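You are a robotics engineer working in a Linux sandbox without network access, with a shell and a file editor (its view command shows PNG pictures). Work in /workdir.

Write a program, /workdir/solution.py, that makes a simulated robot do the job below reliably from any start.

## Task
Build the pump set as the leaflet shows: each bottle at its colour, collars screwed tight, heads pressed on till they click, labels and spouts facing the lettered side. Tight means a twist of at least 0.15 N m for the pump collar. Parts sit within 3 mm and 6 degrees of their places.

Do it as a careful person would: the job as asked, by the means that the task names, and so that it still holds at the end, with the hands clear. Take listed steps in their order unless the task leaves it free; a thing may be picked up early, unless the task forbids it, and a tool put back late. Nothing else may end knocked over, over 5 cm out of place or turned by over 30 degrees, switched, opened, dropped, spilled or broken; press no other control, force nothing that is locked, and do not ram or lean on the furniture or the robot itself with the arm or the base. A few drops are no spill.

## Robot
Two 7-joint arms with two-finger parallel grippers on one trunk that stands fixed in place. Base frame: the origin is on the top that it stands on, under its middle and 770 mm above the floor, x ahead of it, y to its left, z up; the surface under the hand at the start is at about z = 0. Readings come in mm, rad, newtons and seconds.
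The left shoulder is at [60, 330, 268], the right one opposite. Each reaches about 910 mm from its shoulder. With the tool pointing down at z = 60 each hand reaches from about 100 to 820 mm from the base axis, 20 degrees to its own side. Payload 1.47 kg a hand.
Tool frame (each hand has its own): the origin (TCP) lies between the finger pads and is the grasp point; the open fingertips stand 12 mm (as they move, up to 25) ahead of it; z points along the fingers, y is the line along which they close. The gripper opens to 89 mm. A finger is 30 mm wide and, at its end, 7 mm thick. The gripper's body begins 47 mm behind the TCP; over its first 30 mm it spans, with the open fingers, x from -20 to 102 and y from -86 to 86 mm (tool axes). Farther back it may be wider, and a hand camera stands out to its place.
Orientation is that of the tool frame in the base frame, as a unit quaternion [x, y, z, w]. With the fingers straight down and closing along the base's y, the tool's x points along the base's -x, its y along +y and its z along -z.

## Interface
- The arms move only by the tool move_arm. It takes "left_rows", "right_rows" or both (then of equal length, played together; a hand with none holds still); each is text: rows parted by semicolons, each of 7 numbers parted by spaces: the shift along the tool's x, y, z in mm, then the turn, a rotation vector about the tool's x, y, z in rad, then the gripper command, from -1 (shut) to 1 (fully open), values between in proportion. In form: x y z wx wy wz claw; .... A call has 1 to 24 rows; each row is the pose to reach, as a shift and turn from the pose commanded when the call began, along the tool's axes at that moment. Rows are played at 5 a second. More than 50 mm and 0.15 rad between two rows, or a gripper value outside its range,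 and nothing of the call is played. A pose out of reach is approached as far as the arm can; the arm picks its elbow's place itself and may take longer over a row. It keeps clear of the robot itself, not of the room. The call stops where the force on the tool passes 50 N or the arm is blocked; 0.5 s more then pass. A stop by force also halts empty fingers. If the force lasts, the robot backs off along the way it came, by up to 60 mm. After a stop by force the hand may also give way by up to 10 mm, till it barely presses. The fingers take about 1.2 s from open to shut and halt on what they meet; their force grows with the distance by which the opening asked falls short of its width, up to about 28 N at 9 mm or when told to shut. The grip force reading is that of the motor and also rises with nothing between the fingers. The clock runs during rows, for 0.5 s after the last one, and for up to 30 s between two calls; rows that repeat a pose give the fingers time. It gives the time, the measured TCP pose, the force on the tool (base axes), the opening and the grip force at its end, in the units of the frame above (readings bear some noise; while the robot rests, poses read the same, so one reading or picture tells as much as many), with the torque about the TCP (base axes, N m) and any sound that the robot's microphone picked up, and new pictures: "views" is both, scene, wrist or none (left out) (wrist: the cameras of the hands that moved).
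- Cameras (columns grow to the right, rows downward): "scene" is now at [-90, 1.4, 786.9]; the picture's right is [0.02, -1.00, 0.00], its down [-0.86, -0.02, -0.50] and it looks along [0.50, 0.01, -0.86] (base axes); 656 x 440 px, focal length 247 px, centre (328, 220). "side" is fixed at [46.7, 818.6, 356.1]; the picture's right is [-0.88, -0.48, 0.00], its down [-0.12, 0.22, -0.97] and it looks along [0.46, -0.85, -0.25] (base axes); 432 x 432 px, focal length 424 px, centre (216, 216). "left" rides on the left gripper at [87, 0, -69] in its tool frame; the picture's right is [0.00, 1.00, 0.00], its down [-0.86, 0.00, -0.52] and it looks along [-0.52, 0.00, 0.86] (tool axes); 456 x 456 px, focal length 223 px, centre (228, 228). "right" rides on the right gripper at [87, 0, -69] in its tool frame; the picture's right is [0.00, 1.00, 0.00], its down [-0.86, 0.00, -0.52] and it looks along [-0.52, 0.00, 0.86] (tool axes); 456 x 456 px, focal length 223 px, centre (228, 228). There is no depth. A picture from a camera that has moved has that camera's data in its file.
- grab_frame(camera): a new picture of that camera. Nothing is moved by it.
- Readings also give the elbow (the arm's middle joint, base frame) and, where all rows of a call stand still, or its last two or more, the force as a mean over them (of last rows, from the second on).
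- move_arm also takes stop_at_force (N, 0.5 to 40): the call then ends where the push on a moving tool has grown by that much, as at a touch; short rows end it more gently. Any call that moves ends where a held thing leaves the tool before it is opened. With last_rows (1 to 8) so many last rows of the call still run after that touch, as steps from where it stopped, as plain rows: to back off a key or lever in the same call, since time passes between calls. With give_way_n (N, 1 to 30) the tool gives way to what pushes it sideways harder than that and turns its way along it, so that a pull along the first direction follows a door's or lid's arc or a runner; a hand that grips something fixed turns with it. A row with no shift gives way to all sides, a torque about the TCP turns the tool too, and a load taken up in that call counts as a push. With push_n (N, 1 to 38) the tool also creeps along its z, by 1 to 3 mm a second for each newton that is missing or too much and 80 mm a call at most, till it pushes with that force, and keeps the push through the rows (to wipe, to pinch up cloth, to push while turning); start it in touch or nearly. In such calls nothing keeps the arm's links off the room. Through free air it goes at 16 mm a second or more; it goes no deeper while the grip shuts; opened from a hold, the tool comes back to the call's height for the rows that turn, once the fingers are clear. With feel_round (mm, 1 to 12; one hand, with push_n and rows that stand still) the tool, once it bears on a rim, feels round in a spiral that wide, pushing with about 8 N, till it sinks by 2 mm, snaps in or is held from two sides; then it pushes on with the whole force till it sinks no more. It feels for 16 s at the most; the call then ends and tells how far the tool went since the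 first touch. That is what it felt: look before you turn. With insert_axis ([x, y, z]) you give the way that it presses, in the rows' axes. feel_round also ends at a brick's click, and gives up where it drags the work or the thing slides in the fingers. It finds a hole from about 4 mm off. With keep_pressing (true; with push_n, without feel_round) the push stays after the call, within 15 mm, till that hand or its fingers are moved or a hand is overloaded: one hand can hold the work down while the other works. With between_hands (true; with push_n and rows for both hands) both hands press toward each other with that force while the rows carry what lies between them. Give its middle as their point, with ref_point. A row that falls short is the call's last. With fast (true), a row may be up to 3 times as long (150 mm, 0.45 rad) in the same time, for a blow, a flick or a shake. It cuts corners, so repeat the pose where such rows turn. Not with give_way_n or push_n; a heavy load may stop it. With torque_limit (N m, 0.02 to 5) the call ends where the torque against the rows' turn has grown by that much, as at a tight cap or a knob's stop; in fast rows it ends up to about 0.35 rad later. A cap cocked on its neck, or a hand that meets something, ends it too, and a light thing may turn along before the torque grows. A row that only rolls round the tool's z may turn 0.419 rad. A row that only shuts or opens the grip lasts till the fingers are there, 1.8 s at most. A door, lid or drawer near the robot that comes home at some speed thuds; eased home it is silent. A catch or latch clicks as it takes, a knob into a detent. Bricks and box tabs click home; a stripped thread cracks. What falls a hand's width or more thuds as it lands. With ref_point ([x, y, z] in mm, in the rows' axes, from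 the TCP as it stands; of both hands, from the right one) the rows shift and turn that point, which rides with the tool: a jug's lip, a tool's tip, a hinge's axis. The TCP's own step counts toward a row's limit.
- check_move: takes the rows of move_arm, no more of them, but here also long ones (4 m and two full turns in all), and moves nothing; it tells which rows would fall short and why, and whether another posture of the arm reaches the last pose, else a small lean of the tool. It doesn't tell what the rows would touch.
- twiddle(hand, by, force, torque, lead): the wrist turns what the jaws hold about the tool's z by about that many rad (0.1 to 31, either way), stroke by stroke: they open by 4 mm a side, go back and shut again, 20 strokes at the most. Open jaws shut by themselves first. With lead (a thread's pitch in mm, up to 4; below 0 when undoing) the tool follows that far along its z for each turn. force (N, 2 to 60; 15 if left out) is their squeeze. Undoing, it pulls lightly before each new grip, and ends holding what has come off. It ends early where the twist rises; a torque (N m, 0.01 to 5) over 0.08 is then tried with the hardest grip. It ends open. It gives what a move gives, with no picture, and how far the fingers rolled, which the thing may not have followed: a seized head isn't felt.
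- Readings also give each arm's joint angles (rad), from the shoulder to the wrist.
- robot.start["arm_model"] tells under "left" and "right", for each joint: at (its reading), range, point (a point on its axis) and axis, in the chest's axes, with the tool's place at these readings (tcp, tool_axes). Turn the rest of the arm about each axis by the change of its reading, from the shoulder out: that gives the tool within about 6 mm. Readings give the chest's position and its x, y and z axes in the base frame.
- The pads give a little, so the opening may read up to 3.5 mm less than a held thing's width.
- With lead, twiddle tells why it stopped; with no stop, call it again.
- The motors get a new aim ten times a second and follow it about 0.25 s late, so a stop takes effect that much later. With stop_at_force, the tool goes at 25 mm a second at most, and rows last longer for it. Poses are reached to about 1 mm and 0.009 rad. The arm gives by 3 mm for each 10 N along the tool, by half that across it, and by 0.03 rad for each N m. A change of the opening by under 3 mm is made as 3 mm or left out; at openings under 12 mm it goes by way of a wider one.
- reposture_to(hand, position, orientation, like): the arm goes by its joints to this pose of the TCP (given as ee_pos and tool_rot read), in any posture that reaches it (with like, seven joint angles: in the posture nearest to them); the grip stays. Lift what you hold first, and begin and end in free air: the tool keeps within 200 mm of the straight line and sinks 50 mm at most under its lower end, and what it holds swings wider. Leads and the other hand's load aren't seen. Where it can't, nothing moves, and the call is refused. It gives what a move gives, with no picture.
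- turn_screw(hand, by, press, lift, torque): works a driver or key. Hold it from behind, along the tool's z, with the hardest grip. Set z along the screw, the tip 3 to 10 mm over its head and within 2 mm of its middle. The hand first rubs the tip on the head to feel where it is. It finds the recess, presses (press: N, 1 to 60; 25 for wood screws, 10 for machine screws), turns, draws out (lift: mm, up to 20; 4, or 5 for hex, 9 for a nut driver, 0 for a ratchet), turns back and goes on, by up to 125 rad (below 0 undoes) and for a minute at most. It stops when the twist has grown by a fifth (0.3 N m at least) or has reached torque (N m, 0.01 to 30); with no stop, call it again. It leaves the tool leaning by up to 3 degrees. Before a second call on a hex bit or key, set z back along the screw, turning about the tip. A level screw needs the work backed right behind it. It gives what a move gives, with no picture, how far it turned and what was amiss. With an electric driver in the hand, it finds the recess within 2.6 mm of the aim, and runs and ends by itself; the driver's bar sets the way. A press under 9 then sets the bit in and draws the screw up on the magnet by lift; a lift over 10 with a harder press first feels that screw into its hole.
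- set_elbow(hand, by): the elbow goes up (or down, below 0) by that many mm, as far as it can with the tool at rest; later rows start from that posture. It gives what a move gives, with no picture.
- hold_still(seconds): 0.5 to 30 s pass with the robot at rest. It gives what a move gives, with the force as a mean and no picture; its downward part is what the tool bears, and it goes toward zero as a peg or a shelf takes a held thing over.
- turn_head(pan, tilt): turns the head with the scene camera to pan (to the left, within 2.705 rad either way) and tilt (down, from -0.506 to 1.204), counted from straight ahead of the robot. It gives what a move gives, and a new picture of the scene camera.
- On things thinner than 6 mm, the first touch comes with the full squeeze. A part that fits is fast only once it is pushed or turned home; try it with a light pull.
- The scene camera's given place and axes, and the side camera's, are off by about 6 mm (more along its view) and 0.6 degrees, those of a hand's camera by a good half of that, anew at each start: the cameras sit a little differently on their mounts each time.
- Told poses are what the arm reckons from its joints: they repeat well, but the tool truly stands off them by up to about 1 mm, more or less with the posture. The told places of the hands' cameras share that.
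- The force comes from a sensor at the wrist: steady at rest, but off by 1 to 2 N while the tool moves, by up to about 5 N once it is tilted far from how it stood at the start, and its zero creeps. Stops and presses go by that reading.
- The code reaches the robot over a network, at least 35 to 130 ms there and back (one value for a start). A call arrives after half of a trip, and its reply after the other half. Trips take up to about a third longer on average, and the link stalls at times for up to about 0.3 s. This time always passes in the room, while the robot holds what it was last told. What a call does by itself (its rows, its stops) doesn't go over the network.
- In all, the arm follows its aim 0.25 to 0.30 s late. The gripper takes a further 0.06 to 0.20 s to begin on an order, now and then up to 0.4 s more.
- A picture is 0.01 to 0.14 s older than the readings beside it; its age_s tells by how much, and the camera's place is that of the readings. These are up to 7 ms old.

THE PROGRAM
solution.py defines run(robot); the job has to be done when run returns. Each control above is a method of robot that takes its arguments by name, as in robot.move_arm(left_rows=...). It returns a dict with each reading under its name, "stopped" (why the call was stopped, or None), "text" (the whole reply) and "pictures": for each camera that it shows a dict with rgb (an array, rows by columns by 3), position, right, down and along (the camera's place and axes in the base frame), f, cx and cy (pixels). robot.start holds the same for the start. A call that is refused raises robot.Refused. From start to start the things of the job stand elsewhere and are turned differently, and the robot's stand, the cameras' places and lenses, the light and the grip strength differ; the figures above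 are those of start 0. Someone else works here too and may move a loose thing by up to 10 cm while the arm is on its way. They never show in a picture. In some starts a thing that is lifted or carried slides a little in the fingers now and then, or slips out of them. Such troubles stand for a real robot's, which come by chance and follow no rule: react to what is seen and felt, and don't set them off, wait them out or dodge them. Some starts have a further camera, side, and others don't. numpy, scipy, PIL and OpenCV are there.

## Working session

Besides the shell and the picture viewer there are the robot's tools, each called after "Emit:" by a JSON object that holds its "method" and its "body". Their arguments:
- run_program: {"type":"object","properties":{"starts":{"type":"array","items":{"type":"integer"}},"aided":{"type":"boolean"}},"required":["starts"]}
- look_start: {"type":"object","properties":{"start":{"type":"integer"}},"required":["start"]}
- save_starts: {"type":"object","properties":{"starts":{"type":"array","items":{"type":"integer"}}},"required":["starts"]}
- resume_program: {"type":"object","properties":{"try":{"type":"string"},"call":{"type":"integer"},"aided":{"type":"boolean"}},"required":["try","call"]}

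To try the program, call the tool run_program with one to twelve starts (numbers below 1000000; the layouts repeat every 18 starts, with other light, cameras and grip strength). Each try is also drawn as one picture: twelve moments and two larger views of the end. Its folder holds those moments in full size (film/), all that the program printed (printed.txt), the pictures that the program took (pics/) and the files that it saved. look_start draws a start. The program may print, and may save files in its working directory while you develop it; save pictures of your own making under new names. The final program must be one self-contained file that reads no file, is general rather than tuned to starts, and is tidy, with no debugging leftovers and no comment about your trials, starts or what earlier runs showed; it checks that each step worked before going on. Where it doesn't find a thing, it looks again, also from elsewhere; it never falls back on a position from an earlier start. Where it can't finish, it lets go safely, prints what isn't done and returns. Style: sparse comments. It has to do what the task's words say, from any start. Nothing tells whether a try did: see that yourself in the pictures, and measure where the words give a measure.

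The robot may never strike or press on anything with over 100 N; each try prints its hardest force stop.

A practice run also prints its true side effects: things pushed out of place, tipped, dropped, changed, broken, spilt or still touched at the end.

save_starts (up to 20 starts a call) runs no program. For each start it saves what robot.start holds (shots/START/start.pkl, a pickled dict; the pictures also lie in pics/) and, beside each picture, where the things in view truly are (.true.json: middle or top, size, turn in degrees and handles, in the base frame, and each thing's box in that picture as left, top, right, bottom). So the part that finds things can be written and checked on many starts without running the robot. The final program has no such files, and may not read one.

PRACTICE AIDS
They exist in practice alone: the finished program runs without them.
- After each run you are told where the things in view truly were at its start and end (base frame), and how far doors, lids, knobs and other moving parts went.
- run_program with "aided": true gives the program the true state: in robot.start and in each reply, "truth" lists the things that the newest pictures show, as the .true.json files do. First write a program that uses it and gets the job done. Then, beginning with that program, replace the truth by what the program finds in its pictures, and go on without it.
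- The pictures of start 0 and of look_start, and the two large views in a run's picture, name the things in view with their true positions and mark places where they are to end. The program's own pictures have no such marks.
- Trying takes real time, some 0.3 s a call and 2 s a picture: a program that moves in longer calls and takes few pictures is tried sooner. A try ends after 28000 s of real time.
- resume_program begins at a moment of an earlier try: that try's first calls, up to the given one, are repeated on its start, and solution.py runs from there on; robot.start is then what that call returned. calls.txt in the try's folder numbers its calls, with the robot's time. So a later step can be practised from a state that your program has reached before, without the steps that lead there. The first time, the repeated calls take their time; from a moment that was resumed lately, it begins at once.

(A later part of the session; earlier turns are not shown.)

```bash
cd /workdir; cat src/30_fit.py src/40_find.py
```

```text
# ---------------------------------------------------------------- fitting shapes to pictures

class Mount:
    """Where a camera sits on what carries it, and the gains that undo its colour cast."""

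    def __init__(self, told):
        self.told, self.T = told, told.copy()
        self.gains = np.ones(3, np.float32)


class View:
    def __init__(self, picture, mount, carrier, width=None):
        self.rgb = picture["rgb"].astype(np.float32)
        red, _, blue = cv2.split(self.rgb)
        self.layers = np.dstack([self.rgb, 255 * (red - blue) / (red + blue + 30)])
        self.f, self.centre = picture["f"], np.array([picture["cx"], picture["cy"]]) - 0.5
        self.size = np.array(self.rgb.shape[1::-1])
        self.mount, self.carrier, self.width = mount, carrier, width
        self.hidden = np.zeros(self.rgb.shape[:2], np.uint8)
        if width is not None:
            self.cover(finger_pads(width) + finger_backs(width) + PALM, carrier, 3)

    @property
    def T(self):
        return self.carrier @ self.mount.T

    @property
    def eye(self):
        return self.T[:3, 3]

    def pixels(self, X):
        c = apply(inv(self.T), X)
        return self.centre + self.f * c[..., :2] / np.maximum(c[..., 2:], 1.0)

    def rays(self, uv):
        n = (np.asarray(uv, float) - self.centre) / self.f
        return np.concatenate([n, np.ones_like(n[..., :1])], -1) @ self.T[:3, :3].T

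    def on_level(self, uv, z):
        rays = self.rays(uv)
        return self.eye + rays * (z - self.eye[2]) / np.minimum(rays[..., 2:], -0.05)

    def scale(self, X):
        """Pixels to the mm at X."""
        return self.f / max(apply(inv(self.T), X)[2], 1.0)

    def inside(self, uv, edge=2):
        return ((uv >= edge) & (uv <= self.size - 1 - edge)).all(-1)

    def sample(self, image, uv, smooth=cv2.INTER_LINEAR):
        grid = np.asarray(uv, np.float32).reshape(-1, 1, 2)
        parts = [cv2.remap(image, grid[i:i + 30000], None, smooth, borderMode=cv2.BORDER_REPLICATE)
                 for i in range(0, len(grid), 30000)]
        return np.concatenate(parts).reshape(uv.shape[:-1] + image.shape[2:])

    def clear(self, uv):
        return self.inside(uv) & (self.sample(self.hidden, uv, cv2.INTER_NEAREST) == 0)

    def silhouette(self, pieces, T, grow=0):
        mask = np.zeros_like(self.hidden)
        for piece in pieces:
            X = apply(T, piece.points)
            if apply(inv(self.T), X)[:, 2].max() > 5:
                hull = cv2.convexHull(np.clip(self.pixels(X), -2e4, 2e4).astype(np.float32))
                cv2.fillConvexPoly(mask, np.round(hull * 16).astype(np.int32), 1, shift=4)
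        return cv2.dilate(mask, disc(grow)) if grow else mask

    def cover(self, pieces, T, grow):
        self.hidden |= self.silhouette(pieces, T, grow)


def disc(r):
    return cv2.getStructuringElement(cv2.MORPH_ELLIPSE, (2 * r + 1, 2 * r + 1))


def in_sight(screens, eye, X):
    """Which points are not hidden from the eye."""
    seen = np.ones(len(X), bool)
    centre = X.mean(0)
    spread = np.linalg.norm(X - centre, axis=1).max()
    for pieces, T in screens:
        back = inv(T)
        start, ray = apply(back, eye), back[:3, :3] @ (centre - eye)
        for piece in pieces:
            along = np.clip(np.dot(piece.middle - start, ray) / np.dot(ray, ray), 0, 1)
            if piece.facing is None and norm(start + along * ray - piece.middle) < piece.radius + spread + 1:
                seen &= piece.entry(start, (X - eye) @ T[:3, :3], 1.0) > 0.985
    return seen


def find_edges(view, at, normal, tone, span):
    """For each outline point: how far along its normal the picture's edge lies, and how strong that is."""
    wide = max(3, int(1.2 * span))
    s = np.arange(-2 * span - wide - 1, 2 * span + wide + 1.1) / 2
    line = at[:, None] + s[None, :, None] * normal[:, None]
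    side = normal[:, None, ::-1] * (1, -1)
    profile = sum(view.sample(view.layers, line + k * side, cv2.INTER_CUBIC) for k in (-1, 0, 1)) / 3
    n = len(s) - 2 * wide
    slope = sum(profile[:, wide + k:][:, :n] - profile[:, wide - k:][:, :n] for k in range(1, wide + 1)) / wide
    s = s[wide:-wide]
    strength = np.where(tone.any(1)[:, None], (slope * tone[:, None]).sum(2), np.linalg.norm(slope, axis=2) / 1.5)
    peak = (strength[:, 1:-1] >= strength[:, :-2]) & (strength[:, 1:-1] > strength[:, 2:])
    merit = np.where(peak, np.minimum(strength[:, 1:-1], 40 * span) * np.exp(-0.5 * (s[1:-1] / span) ** 2), 0)
    k, row = merit.argmax(1) + 1, np.arange(len(at))
    a, b, c = strength[row, k - 1], strength[row, k], strength[row, k + 1]
    offset = s[k] + 0.25 * np.clip((c - a) / np.maximum(2 * b - a - c, 1e-6), -1, 1)
    return offset, np.where(merit.max(1) > 0, b, 0)


class Body:
    """A shape at a pose, which a fit may change by about slack (shift and turn) and twist (a turn about its own z).

    The pose of a held body is in the tool's frame. support is the share of its outline that lies on edges.
    """

    def __init__(self, pieces, T, slack, pivot=(0, 0, 0), held=False, screens=(), twist=0.0):
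        self.pieces, self.T, self.guess, self.pivot = pieces, T.copy(), T.copy(), np.array(pivot, float)
        axis = np.append(np.zeros(3), twist * T[:3, 2])
        self.spread = np.diag(np.maximum(slack, 1e-5) ** 2) + np.outer(axis, axis)
        self.held, self.screens = held, screens
        self.support, self.count, self.merit = 0.0, 0, 0.0

    def seen_from(self, view):
        return view.carrier @ self.T if self.held else self.T

    def outline(self, view, spacing=2.5):
        """The visible edge points, with their outward normals in the picture and their tones."""
        T = self.seen_from(view)
        eye = apply(inv(T), view.eye)
        found = [(np.zeros((0, 3)), np.zeros((0, 2)), np.zeros((0, 4)))]
        for piece in self.pieces:
            if piece.facing is not None and np.dot(unit(eye - piece.middle), piece.facing) < 0.2:
                continue
            X = apply(T, piece.points)
            if apply(inv(view.T), X)[:, 2].min() < 15:
                continue
            uv = view.pixels(X)
            order = cv2.convexHull(uv.astype(np.float32), returnPoints=False)[:, 0]
            step = uv[np.roll(order, -1)] - uv[order]
            length = np.linalg.norm(step, axis=1)
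            ends = np.cumsum(length)
            along = np.arange(spacing / 2, ends[-1], spacing)
            if len(along) < 3:
                continue
            i = np.searchsorted(ends, along)
            part = (1 - (ends[i] - along) / length[i])[:, None]
            P = piece.points[order[i]] * (1 - part) + piece.points[np.roll(order, -1)[i]] * part
            normal = unit(step[i])[:, ::-1] * (1, -1)
            at = view.pixels(apply(T, P))
            keep = view.inside(at) if self.held else view.clear(at)
            if not keep.any():
                continue
            P, normal, at = P[keep], normal[keep], at[keep]
            keep = np.ones(len(P), bool)
            beside = view.rays(at + 1.5 * normal) @ T[:3, :3]
            for other in self.pieces:
                if other is piece or other.facing is not None:
                    continue
                if piece.facing is None:
                    keep &= np.isinf(other.entry(eye, beside))
                else:
                    keep &= other.entry(eye, P - eye) > 1 - 1.5 / norm(eye)
            tone = np.zeros(4) if piece.tone is None else piece.tone
            found.append((P[keep], normal[keep], np.tile(tone, (keep.sum(), 1))))
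        P, normal, tone = (np.concatenate(column) for column in zip(*found))
        keep = in_sight(self.screens, apply(self.T, eye), apply(self.T, P)) if len(P) else slice(0)
        return P[keep], normal[keep], tone[keep]

    def match(self, view, within):
        """Pairs the outline's points with edges of the picture that lie within so many mm."""
        P, normal, tone = self.outline(view)
        if not len(P):
            return []
        X = apply(self.seen_from(view), P)
        at, span = view.pixels(X), np.clip(round(2 * within * view.scale(X.mean(0))) / 2, 1.5, 14)
        offset, strength = find_edges(view, at, normal, tone, span)
        return [(view, P, normal, at + normal * offset[:, None], np.clip((strength - 6) / 20, 0, 1), span)]

    def refine(self, views, spans=(3, 2, 1, 0), mount=None):
        """Moves the body, and the camera's mount if given, till the outline lies on the pictures' edges.

        spans tells, round by round, within how many mm the edges are sought.
        """
        loose = np.array((2, 2, 3, 0.006, 0.006, 0.006) if mount else [1e-7] * 6)
        stiffness = block_diag(np.linalg.inv(self.spread), np.diag(loose ** -2))
        for within in spans:
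            matches = [match for view in views for match in self.match(view, within)]
            for _ in range(4):
                centre, moved = apply(self.T, self.pivot), inv(mount.told) @ mount.T if mount else np.eye(4)
                drift = np.concatenate([centre - apply(self.guess, self.pivot), rotvec(self.T @ inv(self.guess)),
                                        moved[:3, 3], rotvec(moved)])
                H, g, hits, self.count = stiffness.copy(), stiffness @ drift, 0, 0
                for view, P, normal, edge, weight, span in matches:
                    T = self.seen_from(view)
                    X = apply(T, P)
                    c = apply(inv(view.T), X)
                    miss = ((view.pixels(X) - edge) * normal).sum(1)
                    pull = view.f / c[:, 2:] * np.column_stack([normal, -(normal * c[:, :2]).sum(1) / c[:, 2]])
                    own = pull @ (self.T @ inv(T) @ view.T)[:3, :3].T
                    J = np.hstack([own, np.cross((P - self.pivot) @ self.T[:3, :3].T, own), -pull, -np.cross(c, pull)])
                    w = weight / (1 + (miss / (0.5 * span - 0.3)) ** 2) ** 2
                    H += J.T @ (J * w[:, None])
                    g += J.T @ (w * miss)
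                    hits += ((weight > 0.2) & (np.abs(miss) < 0.9)).sum()
                    self.count += len(P)
                step = -np.linalg.solve(H, g)
                self.T = pose(centre + step[:3], step[3:6]) @ pose(-centre) @ self.T
                self.support = hits / max(self.count, 1)
                if mount:
                    mount.T = mount.T @ pose(step[6:9], step[9:])
        return self


# ---------------------------------------------------------------- finding things

def ramp(x, zero, one):
    return np.clip((x - zero) / (one - zero), 0, 1)


def balance(views):
    """Sets a camera's gains so that the table has the colour of wood."""
    spots = np.array([(x, y, 0) for x in range(120, 520, 10) for y in range(-480, 500, 10)], float)
    seen = []
    for view in views:
        uv = view.pixels(spots)
        seen.append(view.sample(view.rgb, uv)[view.clear(uv) & (np.linalg.norm(spots - view.eye, axis=1) < 520)])
    seen = np.vstack(seen) + 8
    views[0].mount.gains = np.float32((1.27, 1, 0.68) / np.median(seen / seen[:, 1:2], axis=0))


@functools.lru_cache(24)
def tints(view):
    """Layers from 0 to 1 that tell how much each pixel looks like each material."""
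    rgb = cv2.GaussianBlur(view.rgb * view.mount.gains, (0, 0), 0.7)
    rgb *= 150 / np.median(rgb.mean(2)[view.hidden == 0])
    r, g, b = cv2.split(np.log(rgb + 12))
    light = (r + g + b) / 3 - np.log(162)
    layers = {"teal": ramp(g - r, 0.08, 0.25), "purple": ramp(b - g, 0.1, 0.3) * ramp(r - g, 0, 0.1),
              "orange": ramp(r - g, 0.4, 0.55) * ramp(b - g, 0.1, -0.1), "dark": ramp(light, -0.1, -1.1),
              "hole": ramp(rgb.max(2), 70, 30), "board": ramp(r - g, 0.34, 0.08) * ramp(g - b, 0.02, 0.12)}
    plain = (1 - layers["teal"]) * (1 - layers["purple"])
    grey = plain * ramp(r - b, 0.5, 0.1)
    black = plain * ramp(rgb[..., 0] - 0.6 * rgb[..., 2], 80, 35)
    return dict(layers, grey=grey, white=grey * ramp(light, -0.3, 0.2), black=black)


@functools.lru_cache(24)
def steepness(view):
    """A weight for each pixel: high where it looks straight down."""
    uv = np.dstack(np.meshgrid(*map(np.arange, view.size)))
    return (ramp(-unit(view.rays(uv))[..., 2], 0.35, 1) ** 1.5 * (view.hidden == 0)).astype(np.float32)


def sweep(views, probes, turns, low, high, cell, screens=()):
    """Scores the shape, turned each way, at each place of a level grid. Returns the scores and the places.

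    A probe is a material, a weight and the shape's points that should (or, below 0, should not) show it.
    """
    size = np.round((np.array(high) - low) / cell).astype(int) + 1
    edge = int(max(np.linalg.norm(points, axis=1).max() for _, _, points in probes) / cell + 60 / cell) + 1
    whole = tuple(int(n) for n in size[::-1] + 2 * edge)
    corners = np.float32([(0, 0), (0, 1), (1, 0), (1, 1)]) * 50

    def warp(image, H):
        return cv2.warpPerspective(image, H, whole, flags=cv2.INTER_LINEAR | cv2.WARP_INVERSE_MAP)

    @functools.lru_cache(None)
    def sights(z):
        found = []
        for view in views:
            X = np.column_stack([low + (corners[:, ::-1] - edge) * cell, np.full(4, z)])
            c = apply(inv(view.T), X)
            c = np.column_stack([view.f * c[:, :2] + c[:, 2:] * view.centre, c[:, 2]])
            H = np.column_stack([(c[2] - c[0]) / 50, (c[1] - c[0]) / 50, c[0]])
            weight = steepness(view) * np.float32((400 / max(view.eye[2] - z, 100)) ** 1.5)
            tall = [(Piece(np.maximum(apply(T, piece.points), (-1e4, -1e4, z)), facing=EZ)) for pieces, T in screens
                    for piece in pieces if apply(T, piece.points)[:, 2].max() > z + 10]
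            weight = weight * (1 - view.silhouette(tall, np.eye(4)))
            found.append((H, warp(weight, H)))
        return found

    @functools.lru_cache(None)
    def level(tint, z, unseen):
        total = sum(weight * warp(tints(view)[tint], H) for view, (H, weight) in zip(views, sights(z)))
        return (total + 0.1 * unseen) / (sum(weight for _, weight in sights(z)) + 0.1)

    scores = np.zeros((len(turns), *size), np.float32)
    for score, T in zip(scores, turns):
        for tint, weight, points in probes:
            cells = np.round(apply(T, points) / (cell, cell, 4)).astype(int) + (edge, edge, 0)
            score += weight / len(points) * sum(
                level(tint, 4 * max(k, 0), 0.6 * (weight < 0))[i:i + size[0], j:j + size[1]] for i, j, k in cells)
    return scores, low + cell * np.dstack(np.meshgrid(*map(np.arange, size), indexing="ij"))


def peaks(scores, places, turns, count, apart):
    """The best poses, each some way from the others."""
    best, found = scores.max(0), []
    for _ in range(count):
        i, j = np.unravel_index(best.argmax(), best.shape)
        found.append((float(best[i, j]), shift(*places[i, j]) @ turns[scores[:, i, j].argmax()]))
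        best = np.where(np.linalg.norm(places - places[i, j], axis=2) < apart, -9, best)
    return found


def border(x, y, z, step):
    xs, ys = (np.linspace(*span, int(abs(span[1] - span[0]) / step) + 2) for span in (x, y))
    return np.vstack([pad(xs, y, z), pad(x, ys[1:-1], z)])


FLOOR = np.array([20, -620]), np.array([760, 640])
CADDY_PROBES = [("white", 1, np.vstack([pad(np.linspace(-108, 108, 11), [33], 40), pad((-107, -37, 37, 107), (-32, -10, 10), 40)])),
                ("white", -0.7, border((-128, 128), (-53, 53), 40, 30))]
CADDY_PROBES += [(colour, 0.4, pad(PITCH * (k - 1) + np.array([-12, 0, 12]), (-35, -31), 40)) for k, colour in enumerate(COLOURS)]
RACK_PROBES = [("board", 1, border((-96, 96), (-116, 30), 8, 25)),
               ("board", -1, np.vstack([pad((-116, 116), np.linspace(-136, 30, 8), 4), pad(np.linspace(-93, 93, 9), [-136], 4)])),
               ("board", 0.5, pad((-90, -31, 31, 90), (72, 90, 108), SHELF_TOP)),
               ("white", 0.5, pad((-PUMP_PITCH, 0, PUMP_PITCH), [SHELF_Y], 120))]
LEAFLET_PROBES = [("grey", 1, np.vstack([pad(np.linspace(-195, 195, 12), [-97 + 0.46 * z], z) for z in (16, 48, 100)])),
                  ("grey", -1, np.vstack([pad(np.linspace(-195, 195, 12), [-115], 0), pad((-235, 235), (-95, -70, -45), 0)]))]


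def spot(views, probes, yaws, cell):
    """The best score and pose of a large thing that stands on the table."""
    turns = [spin(yaw) for yaw in yaws]
    return peaks(*sweep(views, probes, turns, *FLOOR, cell), turns, 1, 0)[0]


def calibrate(near, far, caddy):
    """Finds how a hand's camera sits on it, from the caddy seen from several sides."""
    body = Body(CADDY, caddy, (20, 20, 0.7, 0.001, 0.001, 0.1))
    body.refine(near, (10, 8, 6, 4, 2), near[0].mount)
    return body.refine(near + far, (3, 2, 0, 0), near[0].mount)


def best_views(views, centre, size, count=5):
    """The nearest views that show all of a thing from above."""
    corners = centre + box(*[(-size, size)] * 3)
    fit = [view for view in views if view.clear(view.pixels(centre)) and view.inside(view.pixels(corners)).all()
           and unit(view.eye - centre)[2] > 0.5]
    return sorted(fit, key=lambda view: norm(view.eye - centre))[:count]


def overlap(kind, T, views):
    """How well the shape covers the pixels of its material, and no others near it."""
    shares = []
    for view in views:
        seen, tint = view.hidden == 0, tints(view)[kind.tint]
        inner = view.silhouette(kind.pieces, T) * seen
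        outer = cv2.dilate(inner, np.ones((1 + 2 * int(0.2 * kind.length * view.scale(T[:3, 3])),) * 2, np.uint8)) * seen
        shares.append((tint * inner).sum() / (inner.sum() + (tint * (outer - inner)).sum() + 1))
    return float(np.mean(shares))


def identify(kind, views, near, screens):
    """Fits the part near a place in each way that it may lie there. Returns the fits, the best first."""
    def ranked(poses, spans):
        fits = [Body(kind.pieces, T, (6, 6, 4, 0.25, 0.25, 0.3), kind.middle, screens=screens).refine(views, spans)
                for T in poses]
        for fit in fits:
            fit.merit = fit.support + overlap(kind, fit.T, views)
        return sorted(fits, key=lambda fit: -fit.merit)

    def reversed_poses(poses):
        return [T @ shift(z=2 * kind.waist) @ spin(np.pi, EY) for T in poses if abs(T[2, 2]) < 0.6]

    poses, within = [], 24 if kind.length > 100 else 14
    for rest in kind.rests:
        turns = kind.turns(36, (0, BOARD_TOP), [rest])
        scores, places = sweep(views, kind.probes, turns, near[:2] - within, near[:2] + within, 2, screens)
        scores, places = scores.reshape(len(turns), -1), places.reshape(-1, 2)
        guesses = [(scores[k].max(), shift(*places[scores[k].argmax()]) @ turns[k]) for k in np.argsort(-scores.max(1))[:48]]
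        guesses = [T for _, T in sorted(guesses, key=lambda guess: -guess[0] - overlap(kind, guess[1], views))]
        poses += guesses[:2] + [T for T in guesses[2:] if kind.apart(T, guesses[0]) > 2][:1]
    poses = [fit.T for fit in ranked(poses, (6, 4, 4, 3, 0))[:4]]
    fits, random = ranked(poses + reversed_poses(poses[:2]), (5, 3, 2, 2, 1, 0)), np.random.default_rng(0)
    for _ in range(3):
        if 0.25 < fits[0].support < 0.65:
            T = fits[0].T
            centre = apply(T, kind.middle)
            moves = kind.length * (random.normal(0, 0.04, (5, 3)) + np.outer((-0.28, -0.14, 0, 0.14, 0.28), T[:3, 2]))
            poses = [pose(centre + move * (1, 1, 0), random.normal(0, 0.15) * EZ) @ pose(-centre) @ T for move in moves]
            poses += reversed_poses([T])
            fits = sorted(fits + ranked(poses, (8, 6, 4, 3, 2, 1, 0)), key=lambda fit: -fit.merit)
    return fits


def face_label(colour, T, views, screens):
    """Turns a bottle's pose till its -y is the labelled face. Also tells how clear the case is."""
    spots = box(np.linspace(-15, 15, 7), [-23], np.linspace(47, 83, 9))
    sides, shares = [T @ spin(a) for a in angles(4)], []
    for side in sides:
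        total, weights = 0.05, 0.1
        for view in views:
            X = apply(side, spots)
            seen = view.clear(view.pixels(X)) & in_sight(screens, view.eye, X)
            weight = seen * ramp(np.dot(unit(X.mean(0) - view.eye), side[:3, 1]), 0.25, 0.55)
            total += (weight * (1 - view.sample(tints(view)[colour], view.pixels(X)))).mean()
            weights += weight.mean()
        shares.append(total / weights)
    return sides[np.argmax(shares)], float(np.diff(sorted(shares))[-1])
```

```bash
cd /workdir; cat lg.sh; ls runs | tail -20; awk '/^  #/{n=$1} /^!!|^\*\*|^==/{print n,$0}' runs/024_start64/log.txt | cut -c1-170 | tail -40
```

```text
#!/bin/bash
# lg.sh RUN FROM TO : log between two call numbers
awk -v a=$2 -v b=$3 '/^  #/{n=substr($1,2)+0} n>=a && n<=b' runs/$1/log.txt | sed 's/<install[^ ]*//; s/the force on the tool changed by as much as was asked.*/TOUCH/; s/stops so far[^|]*//; s/; the commanded.*//; s/stop_at_force/stop/; s/ move / mv /; s/(the readings.*//' | grep -v "(sup" | cut -c1-${4:-190}
023_start46
023_start47
023_start48
023_start49
023_start50
023_start51
023_start52
023_start53
024_start57
024_start60
024_start64
024_start67
024_start68
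024_start69
025_start67
026_start67
027_start67
028_start67
029_start67
030_start67
 == call 0 t 0 cpu 1 install ['teal bottle', 0]
#75 == call 75 t 136 cpu 28 install ['purple bottle', 1]
#94 == call 94 t 165 cpu 31 install ['orange bottle', 2]
#117 == call 117 t 199 cpu 34 check_labels []
#121 == call 121 t 204 cpu 34 install ['pump', 0]
#134 ** injected drop of pump [309.  34. 326.]
#137 !! Surprise ('the pump slipped from the fingers',) reach<insert<install
#181 !! Surprise ('the pump has moved',) track<pick<fetch<install
#220 !! Setback ("the right hand doesn't get where it should",) reach<insert<install
#225 !! Setback ("the right hand doesn't get where it should",) reach<insert<install
#229 !! Setback ("the right hand doesn't get where it should",) reach<insert<install
#236 !! Setback ("the pump can't be brought to its place as it is held",) insert<install
#249 !! Setback ("the right hand doesn't get where it should",) reach<insert<install
#254 !! Setback ("the right hand doesn't get where it should",) reach<insert<install
#254 ** injected caddy
#258 !! Surprise ('the caddy has moved',) track_caddy<aim<insert<install
#290 !! Setback ("the pump can't be brought to its place as it is held",) insert<install
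```

```bash
cd /workdir; ./lg.sh 024_start64 132 140 200 | grep -v shot; echo ...; ./lg.sh 024_start64 160 254 210 | grep -v shot | grep -v "repo"
```

```text
  #132 [220.8] r mv travel<go<insert p[454.8, -137.9, 324.9] w14.4 F[0, 0, -1]  
  #133 [223.3] r repo swing<travel<go<insert p[308.6, 34.1, 326.1] w14.4 F[0, 0, 0]  
    first 0.96 best 0.92 n 84 of 3
 load pump slid [-0.   0.1 -0.6] [-0.1 -0.  -0. ] [308.6  34.1 265.1] err [-0.4  0.1  0.1] yaw -143.1/-146.0 tilt 0.1/0.0
 caddy [339.  101.   19.8] err [ 0.   0.  -0.2] yaw 66.5/67.0 tilt 0.0/0.0
 on_seat teal bottle 0 sup 0.91 n 66 off [0.  0.3 0. ] [309.3  33.3  67.9] err [ 0.3 -0.7 -0.1] yaw 66.5/67.0 tilt 0.0/0.0
** injected drop of pump [309.  34. 326.]
  #137 [227.2] r mv reach<insert p[309.0, 33.7, 260.4] w0.0 F[0, 0, 0]  
!! Surprise ('the pump slipped from the fingers',) reach<insert
  #138 [228.8] l mv grip<survey p[199.6, 475.0, 370.2] w88.3 F[0, 0, 0]  
  #139 [230.2] r repo swing<travel<park<go<peek<survey p[309.2, 32.6, 307.8] w0.0 F[0, 0, 0]  
  #140 [233.6] r repo swing<travel<park<go<peek<survey p[200.0, -475.0, 370.2] w0.0 F[0, 0, 0]  
...
  #160 [264.0] r mv peek<survey p[440.9, -243.6, 329.9] w89.0 F[0, 0, 0]  
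  #163 [268.0] r mv peek<survey p[261.2, -83.8, 330.2] w89.0 F[0, 0, 0]  
  #166 [272.3] r mv peek<survey p[381.0, 16.5, 330.5] w89.0 F[0, 0, 0]  
 caddy [338.9 101.1  20.1] err [-0.1  0.1  0.1] yaw 66.6/67.0 tilt 0.0/0.0
  #169 [287.4] r mv peek<circle<survey p[309.5, 33.1, 203.7] w89.0 F[0, -1, 0]  
  #171 [288.5] r mv travel<go<peek<circle<survey p[309.7, 33.5, 226.4] w89.0 F[0, 0, 0]  
  #173 [292.0] r mv peek<circle<survey p[309.1, 33.4, 203.1] w89.0 F[0, 0, 0]  
  #175 [293.1] r mv travel<go<peek<circle<survey p[309.4, 33.5, 226.6] w89.0 F[0, 0, 0]  
  #177 [296.6] r mv peek<circle<survey p[310.0, 32.4, 203.8] w89.0 F[0, 0, 0]  
 on_seat pump 0 sup 0.95 n 157 off [0.  0.6 0.1] [308.7  33.6  93.5] err [-0.3  0.6  0.5] yaw 66.6/-159.0 tilt 0.4/0.0
survey: caddy [338.9 101.1   0.1] yaw 66.6 tilt 0.0 rack [ 364.9 -200.    -0.1] yaw -90.1 tilt 0.0 
     pump [ 454.9 -200.2  112. ] yaw -90.1 tilt 0.0 True
     pump [ 455.  -262.2  112. ] yaw -90.1 tilt 0.0 True
     collar [363.2 -90.5   5.9] yaw 7.5 tilt 22.5 False
     collar [ 390.2 -182.6    8.5] yaw 0.2 tilt 0.0 True
     collar [ 399.  -269.1    8.6] yaw -2.2 tilt 0.0 True
     head [ 203.5 -346.3   23.2] yaw 38.9 tilt 174.8 False
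     head [ 241.2 -195.3    7.3] yaw 117.3 tilt 0.0 True
     head [ 254.7 -116.9    8. ] yaw 178.8 tilt 0.0 True
     pump [308.9  33.4 124.2] yaw 66.6 tilt 0.4 True
 examined pump [308.9  33.4 124.2] yaw 66.6 tilt 0.4
 plan pump ('right', np.float64(0.1), 'to put it in its place', 'lean 0', array([ 0.97, -0.13, -0.  ,  1.91,  0.01,  1.37, -1.38]))
  #179 [298.6] r mv travel<go<pick<fetch p[310.6, 32.5, 226.2] w89.0 F[0, 0, 0]  
!! Surprise ('the pump has moved',) track<pick<fetch
  #184 [306.3] l mv peek<survey p[360.9, 73.4, 329.7] w88.3 F[-1, 0, 0]  
  #187 [310.8] l mv peek<survey p[251.2, 173.3, 330.2] w88.3 F[-1, 0, 0]  
  #190 [314.8] l mv peek<survey p[421.2, 323.6, 329.5] w88.3 F[-1, 0, 0]  
  #193 [318.4] l mv peek<survey p[310.9, 384.4, 329.9] w88.3 F[-1, 0, 0]  
  #198 [328.1] r mv peek<survey p[300.8, -356.3, 330.5] w89.0 F[0, 0, 0]  
  #201 [331.9] r mv peek<survey p[420.9, -296.1, 329.9] w89.0 F[0, 0, 0]  
  #204 [335.8] r mv peek<survey p[241.1, -136.4, 329.9] w89.0 F[0, 0, 0]  
  #207 [340.1] r mv peek<survey p[360.7, -35.7, 330.5] w89.0 F[0, 0, 0]  
 caddy [338.9 101.1  20. ] err [-0.1  0.1 -0. ] yaw 66.6/67.0 tilt 0.0/0.0
survey: caddy [338.9 101.1  -0. ] yaw 66.6 tilt 0.0 rack [ 365.3 -200.2   -0.4] yaw -90.1 tilt 0.0 
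     pump [ 455.2 -200.2  111.7] yaw -90.1 tilt 0.0 True
     pump [ 455.2 -262.2  111.7] yaw -90.1 tilt 0.0 True
     pump [ 345.7 -515.9   10.2] yaw -89.1 tilt 79.6 False
     collar [363.2 -90.4   5.9] yaw -5.3 tilt 21.6 False
     collar [ 390.  -182.2    8.1] yaw 1.2 tilt 0.0 True
     collar [ 399.1 -269.2    8.1] yaw 0.6 tilt 0.0 True
     head [ 240.7 -195.     7.4] yaw 117.0 tilt 0.0 True
     head [ 254.6 -116.9    6.8] yaw 178.5 tilt 0.0 True
     head [ 204.6 -345.    23.1] yaw 39.1 tilt 178.5 False
 examined pump [ 455.2 -200.2  111.7] yaw -90.1 tilt 0.0
 plan pump ('right', np.float64(0.1), 'to put it in its place', 'lean 0', array([ 0.32, -0.22, -0.  ,  1.99,  0.  ,  1.37, -0.07]))
 track pump [ 455.2 -200.3   81.1] err [ 0.2 -0.3  0.1] yaw -90.1/-90.0 tilt 0.0/0.0
  #211 [360.2] r mv reach<pick<fetch p[455.8, -199.6, 186.2] w30.1 F[0, 0, 0]  
 track pump [ 454.8 -199.9   81.1] err [-0.2  0.1  0.1] yaw -90.0/-90.0 tilt 0.0/0.0
  #213 [361.4] r mv take<pick<fetch p[455.1, -200.0, 169.6] w29.4 F[0, 0, 0]  
  #214 [363.4] r mv take<pick<fetch p[454.9, -200.0, 141.5] w29.4 F[0, 0, 0] {'stop': 6} 
  #215 [364.8] r mv grip<take<pick<fetch p[454.9, -200.0, 141.6] w14.4 F[0, 0, 0]  
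  #216 [366.1] r mv pick<fetch p[454.7, -200.0, 161.1] w14.4 F[0, 0, 0]  
  #217 [367.7] r mv travel<go<insert p[455.0, -199.6, 325.3] w14.4 F[0, 0, -1]  
    first 0.91 best 0.83 n 83 of 64
 load pump slid [0.1 0.  0.1] [ 0.2  0.2 -0. ] [309.3  33.7 265.1] err [-0.7 -0.3  0.1] yaw -113.2/-113.0 tilt 0.3/0.0
 caddy [339.2 101.1  20. ] err [0.2 0.1 0. ] yaw 66.6/67.0 tilt 0.0/0.0
 on_seat teal bottle 0 sup 0.68 n 56 off [ 0.6  0.3 -0. ] [309.8  33.9  68.1] err [ 0.8 -0.1  0.1] yaw 66.5/66.0 tilt 0.0/0.0
  #220 [372.0] r mv reach<insert p[314.3, 37.9, 284.9] w14.7 F[0, -3, 37]  
   OFF by [ 4.3  3.9 25.3]
!! Setback ("the right hand doesn't get where it should",) reach<insert
  #221 [372.9] r mv travel<go<insert p[311.0, 34.3, 300.3] w14.4 F[0, 0, -1]  
   OFF by [ -3.3  -3.6 -25.3]
    first 0.68 best 0.96 n 81 of 3
 load pump slid [ 0.5 -0.7  1.4] [-0.9 -0.8  0. ] [309.3  34.4 266.1] err [ 0.3  0.4 -0.9] yaw -173.5/-173.0 tilt 1.6/2.0
 caddy [339.2 101.3  20. ] err [0.2 0.3 0. ] yaw 66.6/67.0 tilt 0.0/0.0
 on_seat teal bottle 0 sup 0.61 n 57 off [0.  0.1 0. ] [309.7  33.5  68.1] err [ 0.7 -0.5  0.1] yaw 66.8/67.0 tilt 0.0/0.0
  #225 [377.4] r mv reach<insert p[311.6, 37.8, 284.6] w14.7 F[-4, -4, 40]  
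   OFF by [ 1.8  4.6 26.3]
!! Setback ("the right hand doesn't get where it should",) reach<insert
  #226 [378.4] r mv travel<go<insert p[310.4, 33.2, 296.9] w14.4 F[0, 0, 0]  
   OFF by [ -1.2  -4.6 -27.4]
    first 0.61 best 0.71 n 84 of 60
 load pump slid [ 0.6 -0.7  1.8] [ 0.2 -0.8  0. ] [310.1  32.5 265.9] err [-0.9  0.5 -0.1] yaw 156.7/156.0 tilt 1.1/1.0
 caddy [339.2 100.8  20. ] err [ 0.2 -0.2  0. ] yaw 66.5/67.0 tilt 0.0/0.0
 on_seat teal bottle 0 sup 0.75 n 55 off [0.3 0.4 0. ] [309.5  33.3  68.1] err [ 0.5 -0.7  0.1] yaw 66.5/67.0 tilt 0.0/0.0
  #229 [382.2] r mv reach<insert p[310.9, 37.3, 284.7] w14.4 F[-4, -4, 40]  
   OFF by [ 1.6  4.8 26.8]
!! Setback ("the right hand doesn't get where it should",) reach<insert
  #230 [383.4] r mv travel<go<put_down<insert p[309.6, 32.7, 297.0] w14.4 F[0, 0, 0]  
   OFF by [ -1.3  -4.6 -26.8]
  #233 [389.7] r mv put_down<insert p[455.5, -199.3, 179.3] w14.1 F[0, 0, 0]  
  #234 [392.3] r mv put_down<insert p[456.0, -199.2, 142.2] w14.1 F[0, 0, 0] {'stop': 3} stopped in row 9 (right hand): TOUCH
  #235 [393.6] r mv grip<let_go<put_down<insert<instal p[456.0, -199.2, 142.2] w30.1 F[0, 0, 0]  
  #236 [395.2] r mv let_go<put_down<insert p[456.0, -199.8, 187.1] w30.1 F[0, 0, 0]  
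!! Setback ("the pump can't be brought to its place as it is held",) insert
 examined pump [ 455.2 -262.2  111.7] yaw -90.1 tilt 0.0
 plan pump ('right', np.float64(0.0), 'to put it in its place', 'lean 0', array([ 0.17, -0.27,  0.  ,  2.04,  0.  ,  1.37,  0.17]))
  #237 [396.8] r mv travel<go<pick<fetch p[455.3, -200.9, 226.2] w30.1 F[0, 0, -1]  
 track pump [ 455.2 -262.1   81.1] err [ 0.2 -0.1  0.1] yaw -90.1/-90.0 tilt 0.0/0.0
  #240 [399.6] r mv reach<pick<fetch p[454.9, -262.1, 186.5] w30.1 F[0, 0, 0]  
 track pump [ 454.6 -262.1   81.1] err [-0.4 -0.1  0.1] yaw -90.2/-90.0 tilt 0.0/0.0
  #242 [400.9] r mv take<pick<fetch p[454.8, -261.9, 169.9] w30.1 F[0, 0, 0]  
  #243 [402.6] r mv take<pick<fetch p[454.5, -262.0, 140.9] w30.1 F[0, 0, 0] {'stop': 6} 
  #244 [403.9] r mv grip<take<pick<fetch p[454.7, -262.0, 141.2] w14.4 F[0, 0, 0]  
  #245 [405.3] r mv pick<fetch p[455.1, -262.0, 162.4] w14.4 F[0, 0, 0]  
  #246 [406.9] r mv travel<go<insert p[454.7, -262.1, 325.1] w14.4 F[0, 0, 0]  
    first 0.75 best 0.95 n 86 of 3
 load pump slid [0.1 0.1 0.2] [ 0.3 -0.2 -0. ] [310.   34.  265.7] err [-0.  -0.   0.7] yaw -53.7/-53.0 tilt 0.4/0.0
 caddy [339.1 101.2  20.1] err [0.1 0.2 0.1] yaw 66.6/67.0 tilt 0.0/0.0
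 on_seat teal bottle 0 sup 0.53 n 55 off [ 0.3  0.2 -0. ] [309.6  33.7  68.2] err [-0.4 -0.3  0.2] yaw 66.3/67.0 tilt 0.0/0.0
  #249 [410.3] r mv reach<insert p[314.2, 38.4, 285.0] w14.4 F[1, -1, 35]  
   OFF by [ 4.5  4.7 25.4]
!! Setback ("the right hand doesn't get where it should",) reach<insert
  #250 [411.4] r mv travel<go<insert p[310.3, 34.8, 299.7] w14.4 F[0, 0, 0]  
   OFF by [ -3.9  -3.6 -25.8]
    first 0.53 best 0.96 n 80 of 60
 load pump slid [ 0.1 -0.7  1.4] [-2.8 -0.4  0. ] [310.2  31.4 266.5] err [ 0.2 -0.6 -0.5] yaw 6.7/7.0 tilt 3.0/3.0
 caddy [338.4 101.3  20.1] err [-0.6  0.3  0.1] yaw 66.4/67.0 tilt 0.0/0.0
 on_seat teal bottle 0 sup 0.68 n 57 off [ 0.3 -0.1 -0. ] [309.   33.7  68.2] err [-0.  -0.3  0.2] yaw 66.0/67.0 tilt 0.0/0.0
  #254 [416.6] r mv reach<insert p[311.5, 37.1, 284.9] w14.4 F[-3, -3, 39]  
   OFF by [ 2.3  4.1 26.5]
!! Setback ("the right hand doesn't get where it should",) reach<insert
** injected caddy
```

```bash
cd /workdir; awk '/^  #/{n=$1} /^!!|^\*\*/{print n,$0}' runs/024_start69/log.txt | cut -c1-150; ./lg.sh 024_start69 392 425 200 | grep -v shot | grep -v "repo" | grep -v "^     [hp]" | head -60
```

```text
#54 ** injected label
#148 !! Setback ("the teal bottle's label faces another way",) check_labels
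#189 ** injected drop of pump [ 456. -139.  163.]
#199 !! Surprise ('the pump has turned in the fingers',) check_load<insert<install
#238 ** injected caddy
#240 ** injected drop of pump [356. 138. 326.]
#243 !! Surprise ('the caddy has moved',) track_caddy<aim<insert<install
#244 !! Surprise ('the pump slipped from the fingers',) swing<swing<travel<park<go<peek<survey
#410 !! Setback ('the collar lies awkwardly',) install
#488 !! Surprise ('the collar slipped from the fingers',) swing<travel<go<insert<install
#518 !! Surprise ("the collar isn't where it was seen",) examine<fetch<install
#545 !! Surprise ("the collar isn't where it was seen",) examine<fetch<install
#584 !! Surprise ('no collar is within reach',) fetch<install
#611 !! Surprise ("the collar isn't where it was seen",) examine<fetch<install
#650 !! Surprise ('no collar is within reach',) fetch<install
#677 !! Surprise ("the collar isn't where it was seen",) examine<fetch<install
#704 !! Surprise ("the collar isn't where it was seen",) examine<fetch<install
#731 !! Surprise ("the collar isn't where it was seen",) examine<fetch<install
#758 !! Surprise ("the collar isn't where it was seen",) examine<fetch<install
  #392 [620.5] l mv roll<tighten p[416.2, 109.4, 135.9] w33.3 F[0, 0, 0] {'push_n': 4, 'torque_limit': 0.18} stopped in row 18 (left hand): the torque grew by the amount asked
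  #393 [632.7] l twid tighten p[416.3, 109.7, 135.7] w49.9 F[0, 0, 0] {'by': 4, 'torque': 0.25, 'lead': 3} fingers rolled: 0.035 | strokes: 2 | stopped: the twist at the wrist rose to the torque asked
  #394 [634.3] l mv tighten p[416.1, 109.9, 181.3] w49.9 F[0, 0, 0]  
 on_seat collar 0 sup 0.94 n 112 off [-0.1  0.9  0.8] [415.5 108.6 121.1] err [-0.5 -0.4  1.1] yaw -154.6/55.0 tilt 0.1/0.0
== call 395 t 634 cpu 93 install ['collar', 1]
 examined collar [ 406.1 -241.7    7.9] yaw 7.9 tilt 0.0
 plan collar ('left', np.float64(15.6), 'to get it out of a tight spot', 'lean 14', array([ 1.13,  0.57,  0.01,  1.29, -0.25,  1.19, -1.93]))
  #396 [636.2] l mv travel<go<pick<fetch p[415.9, 110.4, 226.2] w49.9 F[0, 0, 0]  
 track collar [ 405.1 -241.3   17.9] err [ 0.1 -0.3 -0.1] yaw 7.8/-156.0 tilt 0.0/0.0
  #399 [639.9] l mv reach<pick<fetch p[381.7, -241.2, 83.1] w40.0 F[0, 0, 0]  
 track collar [ 405.4 -241.    18. ] err [0.4 0.  0. ] yaw 7.8/-156.0 tilt 0.0/0.0
  #401 [641.0] l mv take<pick<fetch p[387.1, -241.4, 67.1] w40.0 F[0, 0, 1]  
  #402 [642.6] l mv take<pick<fetch p[393.1, -240.6, 39.7] w40.0 F[0, 0, 0] {'stop': 6} 
  #403 [644.0] l mv grip<take<pick<fetch p[393.0, -240.7, 39.9] w33.6 F[0, 0, 1]  
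  #404 [645.2] l mv pick<fetch p[393.4, -240.6, 59.5] w33.6 F[0, 0, 0]  
  #405 [647.5] l mv travel<go<put_down p[394.0, -240.5, 231.0] w33.6 F[0, 0, 0]  
  #407 [653.0] l mv put_down p[271.3, 208.3, 72.0] w33.6 F[0, 0, 0]  
  #408 [655.6] l mv put_down p[271.9, 208.0, 32.3] w33.6 F[0, 0, 0] {'stop': 3} stopped in row 9 (left hand): TOUCH
  #409 [656.6] l mv grip<let_go<put_down p[271.9, 208.0, 32.2] w39.7 F[-1, 0, 0]  
  #410 [658.2] l mv let_go<put_down p[282.8, 207.5, 75.8] w39.7 F[-1, 0, 0]  
!! Setback ('the collar lies awkwardly',) install
  #411 [659.7] l mv travel<go<peek<circle<examine<fetc p[282.5, 208.1, 230.1] w39.7 F[-1, 0, 0]  
  #413 [663.7] l mv peek<circle<examine<fetch p[260.0, 209.5, 97.4] w39.7 F[-1, 0, 1]  
  #415 [665.1] l mv travel<go<peek<circle<examine<fetc p[259.9, 209.8, 225.9] w39.7 F[-1, 0, 0]  
  #418 [670.9] l mv peek<circle<examine<fetch p[260.3, 210.5, 97.3] w39.7 F[0, 0, 1]  
  #420 [672.3] l mv travel<go<peek<circle<examine<fetc p[260.4, 210.4, 225.7] w39.7 F[-1, 0, 0]  
  #423 [679.5] l mv peek<circle<examine<fetch p[260.3, 209.7, 97.4] w39.7 F[-1, 0, 1]  
 examined collar [260.9 209.9   0.4] yaw -19.3 tilt 0.0
 plan collar ('right', np.float64(1.4), 'to put it in its place', 'lean 0', array([ 1.2 ,  0.36,  0.02,  1.57, -0.01,  1.21,  1.16]))
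  #425 [683.0] l mv travel<park<go<pick<fetch p[260.1, 209.8, 226.0] w39.7 F[0, 0, 0]  
```

```bash
cd /workdir; ./lg.sh 024_start69 465 490 200 | grep -v shot | head -50; awk '/^  #/{n=$1} /^!!|^\*\*/{print n,$0}' runs/024_start60/log.txt | cut -c1-150
```

```text
 on_seat collar 1 sup 0.79 n 119 off [-0.   0.4  1.6] [350.7  76.6 121.8] err [ 1.7 -0.4  1.8] yaw -154.6/-85.0 tilt 0.1/0.0
== call 465 t 761 cpu 98 install ['collar', 2]
  #466 [761.7] r mv travel<go<peek<circle<examine<fetc p[350.4, 76.9, 225.6] w51.2 F[0, 0, -1]  
  #467 [763.5] r repo swing<travel<go<peek<circle<examin p[400.0, -296.9, 226.5] w51.2 F[0, 0, 0]  
  #468 [764.7] r mv peek<circle<examine<fetch p[399.6, -296.6, 154.3] w51.2 F[0, 0, 0]  
  #470 [765.9] r mv travel<go<peek<circle<examine<fetc p[399.3, -296.4, 225.9] w51.2 F[0, 0, 0]  
  #471 [767.9] r repo swing<travel<go<peek<circle<examin p[399.8, -296.4, 226.5] w51.2 F[0, 0, 0]  
  #472 [769.2] r mv peek<circle<examine<fetch p[399.6, -296.3, 105.0] w51.2 F[0, 0, 0]  
  #474 [770.6] r mv travel<go<peek<circle<examine<fetc p[399.5, -296.3, 226.1] w51.2 F[0, 0, 0]  
  #475 [773.2] r repo swing<travel<go<peek<circle<examin p[399.7, -296.3, 226.1] w51.2 F[0, 0, 0]  
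  #476 [774.3] r mv peek<circle<examine<fetch p[399.5, -296.0, 154.1] w51.2 F[0, 0, 0]  
 examined collar [ 399.6 -295.9    8.4] yaw -5.5 tilt 0.0
 plan collar ('right', np.float64(2.2), 'to put it in its place', 'lean 14', array([ 0.27, -0.7 , -0.12,  2.69, -0.18,  0.91, -2.78]))
  #478 [777.6] r mv travel<go<pick<fetch p[399.4, -296.2, 226.3] w51.2 F[0, 0, -1]  
  #479 [779.7] r repo swing<travel<go<pick<fetch p[388.4, -294.4, 233.1] w51.2 F[0, 0, -1]  
 track collar [ 399.9 -296.4   18.4] err [ 0.9 -1.4  0.4] yaw -5.4/-90.0 tilt 0.0/0.0
  #481 [781.2] r mv reach<pick<fetch p[388.3, -295.2, 82.7] w45.1 F[0, 0, 0]  
 track collar [ 400.1 -296.    18.6] err [ 1.1 -1.   0.6] yaw -5.5/-90.0 tilt 0.0/0.0
  #483 [782.2] r mv take<pick<fetch p[392.6, -294.3, 66.2] w45.1 F[0, 0, 0]  
  #484 [783.9] r mv take<pick<fetch p[399.6, -295.4, 38.9] w45.1 F[0, 0, 0] {'stop': 6} 
  #485 [785.3] r mv grip<take<pick<fetch p[399.7, -295.4, 39.0] w33.6 F[0, 0, 0]  
  #486 [786.5] r mv pick<fetch p[398.9, -295.9, 58.9] w33.6 F[0, 0, 0]  
  #487 [788.0] r mv travel<go<insert p[398.9, -295.6, 230.5] w33.6 F[0, 0, -1]  
  #488 [789.8] r repo swing<travel<go<insert p[402.6, -184.0, 241.9] w0.0 F[-3, 3, -1]  heard: thud | stopped (right hand): the held thing left the tool
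!! Surprise ('the collar slipped from the fingers',) swing<travel<go<insert
  #489 [791.4] l mv grip<survey p[200.7, 475.1, 369.5] w88.8 F[0, 0, 0]  
  #490 [792.9] r repo swing<travel<park<go<peek<survey p[404.7, -189.5, 384.1] w0.0 F[0, 0, 0]  
#73 ** injected label
#98 !! Setback ("the left arm can't go its way",) swing<swing<swing<swing<swing<travel<go<peek<circle<examine<fetch<inst
#145 !! Setback ("the purple bottle's label faces another way",) check_labels
#166 ** injected drop of purple bottle [341.   8. 138.]
#177 !! Surprise ('the purple bottle has turned in the fingers',) check_load<insert<install<check_labels
#296 !! Surprise ("the collar wasn't taken",) take<pick<fetch<install
#414 !! Surprise ('no collar is within reach',) fetch<install
#442 !! Surprise ('no collar is within reach',) fetch<install
#468 !! Surprise ('no collar is within reach',) fetch<install
#507 !! Surprise ("the collar isn't where it was seen",) examine<fetch<install
#549 !! Surprise ('no collar is within reach',) fetch<install
#575 !! Surprise ('no collar is within reach',) fetch<install
#615 !! Surprise ('no collar is within reach',) fetch<install
#655 !! Surprise ('no collar is within reach',) fetch<install
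#681 !! Surprise ('no collar is within reach',) fetch<install
#707 !! Surprise ('no collar is within reach',) fetch<install
```

```bash
cd /workdir; ./lg.sh 024_start60 90 100 330 | grep -v shot | head -30; grep -h REFUSED runs/02[34]*/log.txt | sed 's/.*reposture_to [a-z_<]* //' | cut -c1-130 | sed 's/[0-9.-]\+/N/g' | sort | uniq -c | sort -rn | head; cat dev/fake.py | head -70
```

```text
  #90 [162.1] l mv grip<let_go<insert p[341.5, 8.0, 100.8] w63.5 F[1, 0, 0]  
  #91 [163.8] l mv let_go<insert p[342.1, 7.7, 145.9] w63.5 F[0, 0, 0]  
 caddy [341.9   7.5  19.7] err [ 0.9  0.5 -0.3] yaw -65.5/-65.0 tilt 0.1/0.0
 on_seat purple bottle 1 sup 0.87 n 138 off [0.1 0.1 0.3] [342.    7.5  68.1] err [ 1.  -0.5  0.1] yaw -66.3/114.0 tilt 0.0/0.0
== call 92 t 164 cpu 36 install ['orange bottle', 2]
  #93 [165.1] l mv travel<go<peek<circle<examine<fetc p[342.3, 7.1, 226.0] w63.5 F[1, 0, 0]  
  #94 [167.7] l repo swing<swing<travel<go<peek<circle< p[337.0, -91.1, 399.1] w63.5 F[0, 0, 0]  
   REFUSED reposture_to swing<swing<travel<go<peek<circle<examine<fetch it found no way there; nothing moved {'hand': 'left', 'position': [118.05, 216.5, 226.0], 'like': [0.39, -0.77, 0.35, 2.65, -2.89, -1.24, 1.9], 'orientation': [-0.62, 0.78, -0.0, -0.0]}
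  #95 [169.4] l repo swing<swing<swing<travel<go<peek<c p[183.3, -18.9, 294.6] w63.5 F[0, 0, 0]  
   REFUSED reposture_to swing<swing<swing<travel<go<peek<circle<examine<fetch it found no way there; nothing moved {'hand': 'left', 'position': [118.05, 216.5, 226.0], 'like': [0.39, -0.77, 0.35, 2.65, -2.89, -1.24, 1.9], 'orientation': [-0.62, 0.78, -0.0, -0.0]}
  #96 [170.7] l repo swing<swing<swing<swing<travel<go< p[137.9, 85.6, 239.1] w63.5 F[0, 0, 0]  
   REFUSED reposture_to swing<swing<swing<swing<travel<go<peek<circle<examine<fetch it found no way there; nothing moved {'hand': 'left', 'position': [118.05, 216.5, 226.0], 'like': [0.39, -0.77, 0.35, 2.65, -2.89, -1.24, 1.9], 'orientation': [-0.62, 0.78, -0.0, -0.0]}
  #97 [171.8] l repo swing<swing<swing<swing<swing<trav p[124.5, 149.3, 225.1] w63.5 F[1, 0, 0]  
   REFUSED reposture_to swing<swing<swing<swing<swing<travel<go<peek<circle<examine<fetch<inst it found no way there; nothing moved {'hand': 'left', 'position': [118.05, 216.5, 226.0], 'like': [0.39, -0.77, 0.35, 2.65, -2.89, -1.24, 1.9], 'orientation': [-0.62, 0.78, -0.0, -0.0]}
  #98 [173.6] l mv swing<swing<swing<swing<swing<trav p[118.2, 215.9, 225.8] w63.5 F[1, 0, 0]  
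!! Setback ("the left arm can't go its way",) swing<swing<swing<swing<swing<travel<go<peek<circle<examine<fetch<inst
  #99 [175.6] l repo swing<travel<go<peek<circle<examin p[120.5, 198.4, 405.8] w63.5 F[1, -1, 0]  
  #100 [182.7] l repo swing<swing<travel<go<peek<circle< p[25.6, 157.4, 672.4] w63.5 F[1, 0, 0]  
     22 it found no way there; nothing moved {'hand': 'right', 'position': [N, N, N], 'like': [N, N, N, N, N
      9 it found no way there; nothing moved {'hand': 'left', 'position': [N, N, N], 'like': [N, N, N, N, N
      8 it found no way there; nothing moved {'hand': 'left', 'position': [N, N, N], 'like': [N, N, N, N, N,
      3 it found no way there; nothing moved {'hand': 'right', 'position': [N, N, N], 'like': [N, N, N, N, N,
      3 it found no way there; nothing moved {'hand': 'left', 'position': [N, N, N], 'like': [N, N, N, N, N, N
      2 it found no way there; nothing moved {'hand': 'left', 'position': [N, N, N], 'like': [N, N, N, N, N, 
from lib import *
from xl import ARM_MODEL
KINDS={k.name:k for k in BOTTLES+[PUMPS,COLLARS,HEADS]}
class Fake:
    class Refused(Exception): pass
    def __init__(s):
        s.start={'arm_model':ARM_MODEL,'chest position':[0,0,268]}; s.ch={n:Chain(ARM_MODEL[n],np.array([0,0,268.])) for n in('left','right')}; s.q={}; s.w={'left':OPEN,'right':OPEN}; s.want=0; s.calls=0
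        for n in s.ch: s.q[n]=s.ch[n].at.copy(); s.start.update(s.rep(n))
    def rep(s,n):
        T=s.ch[n].forward(s.q[n][None])[2][0]; s.calls+=1
        return {n+'_ee_pos':T[:3,3],n+'_tool_rot':Rotation.from_matrix(T[:3,:3]).as_quat(),n+'_joint angles':s.q[n],n+'_grip_width':s.w[n],'stopped':None,'text':'heard: snap'}
    def reposture_to(s,hand,like,**k): s.q[hand]=np.array(like); return s.rep(hand)
    def grab_frame(s,**k): return None
    def twiddle(s,hand,**k): s.w[hand]=49; return dict(s.rep(hand),stopped='torque')
    def move_arm(s,left_rows=None,right_rows=None,**k):
        n='left' if left_rows else 'right'; rows=np.array([r.split() for r in (left_rows or right_rows).split(';')],float); T0=s.ch[n].forward(s.q[n][None])[2][0]
        for r in rows:
            q,miss=s.ch[n].solve(s.q[n][None],(T0@pose(r[:3],r[3:6]))[None],8); s.q[n]=q[0]
        if miss[0]>1: print('    short',n,miss,q.round(1),[sys._getframe(i).f_code.co_name for i in (3,4)])
        s.w[n]=s.want if rows[-1,6]==-1 else (rows[-1,6]+1)*44.5
        return dict(s.rep(n),stopped='torque' if 'torque_limit' in k else None)
def setup(k):
    r=Fake(); j=Job(r); d=pickle.load(open('world_%d.pkl'%k,'rb')); w=j.world
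    w.caddy,w.rack,w.leaflet,w.fence=d['caddy'],d['rack'],d['leaflet'],d['fence']; w.loose=[Part(KINDS[n],T,[],True) for n,T in d['parts']]
    for a in j.arms: r.q[a.name]=a.rest; a.state.update(r.rep(a.name))
    j.stale=False; j.examine=lambda p:setattr(p,'T',p.kind.resting(p.T) if apply(p.T,p.kind.points)[:,2].min()<-2 else p.T); j.check_load=lambda a:None; j.aim=lambda kind,k,v:w.seat(kind,k); j.check_seat=lambda kind,k,v:w.seat(kind,k)
    w.track=lambda *a:None; w.track_caddy=lambda *a:None; Arm.look=lambda s:None
    w.on_seat=lambda kind,k,*a:Body([],w.seat(kind,k),[0]*6); j.check_labels=lambda:None
    def survey(): j.stale=False
    j.survey=survey
    return r,j
if __name__=='__main__':
  for k in map(int,sys.argv[1].split(',')):
    r,j=setup(k); out=[]; t0=time.time()
    pick,ways_in,go,ho=j.pick,j.ways_in,j.go,j.hand_over
    def p(part,way,grasp):
        r.want=grasp.width; out.append('%s%s%s%.1f'%(part.kind.name[0] if part.kind is not PUMPS else 'd',way.arm.name[0].upper(),{TAKE:'',GIVE:'g',CLEAR:'x'}[grasp.use],way.cost)); pick(part,way,grasp)
    def g(way):
        if sys._getframe(1).f_code.co_name in('insert','hand_over'): out[-1]+='>%.1f'%way.cost
        go(way)
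    def h(giver,kk):
        r.want=24.8 if giver.load.kind is HEADS else r.want; return ho(giver,kk)
    j.pick,j.go,j.hand_over=p,g,h
    for name,step,*args in j.steps():
        for _ in range(3):
          try:
            if step==j.tighten: r.want=34
            step(*args); break
          except Setback as e: out.append('FAIL(%s)'%(e))
        else: break
    print(k,'%.0fs'%(time.time()-t0),r.calls,' '.join(out),flush=True)
```

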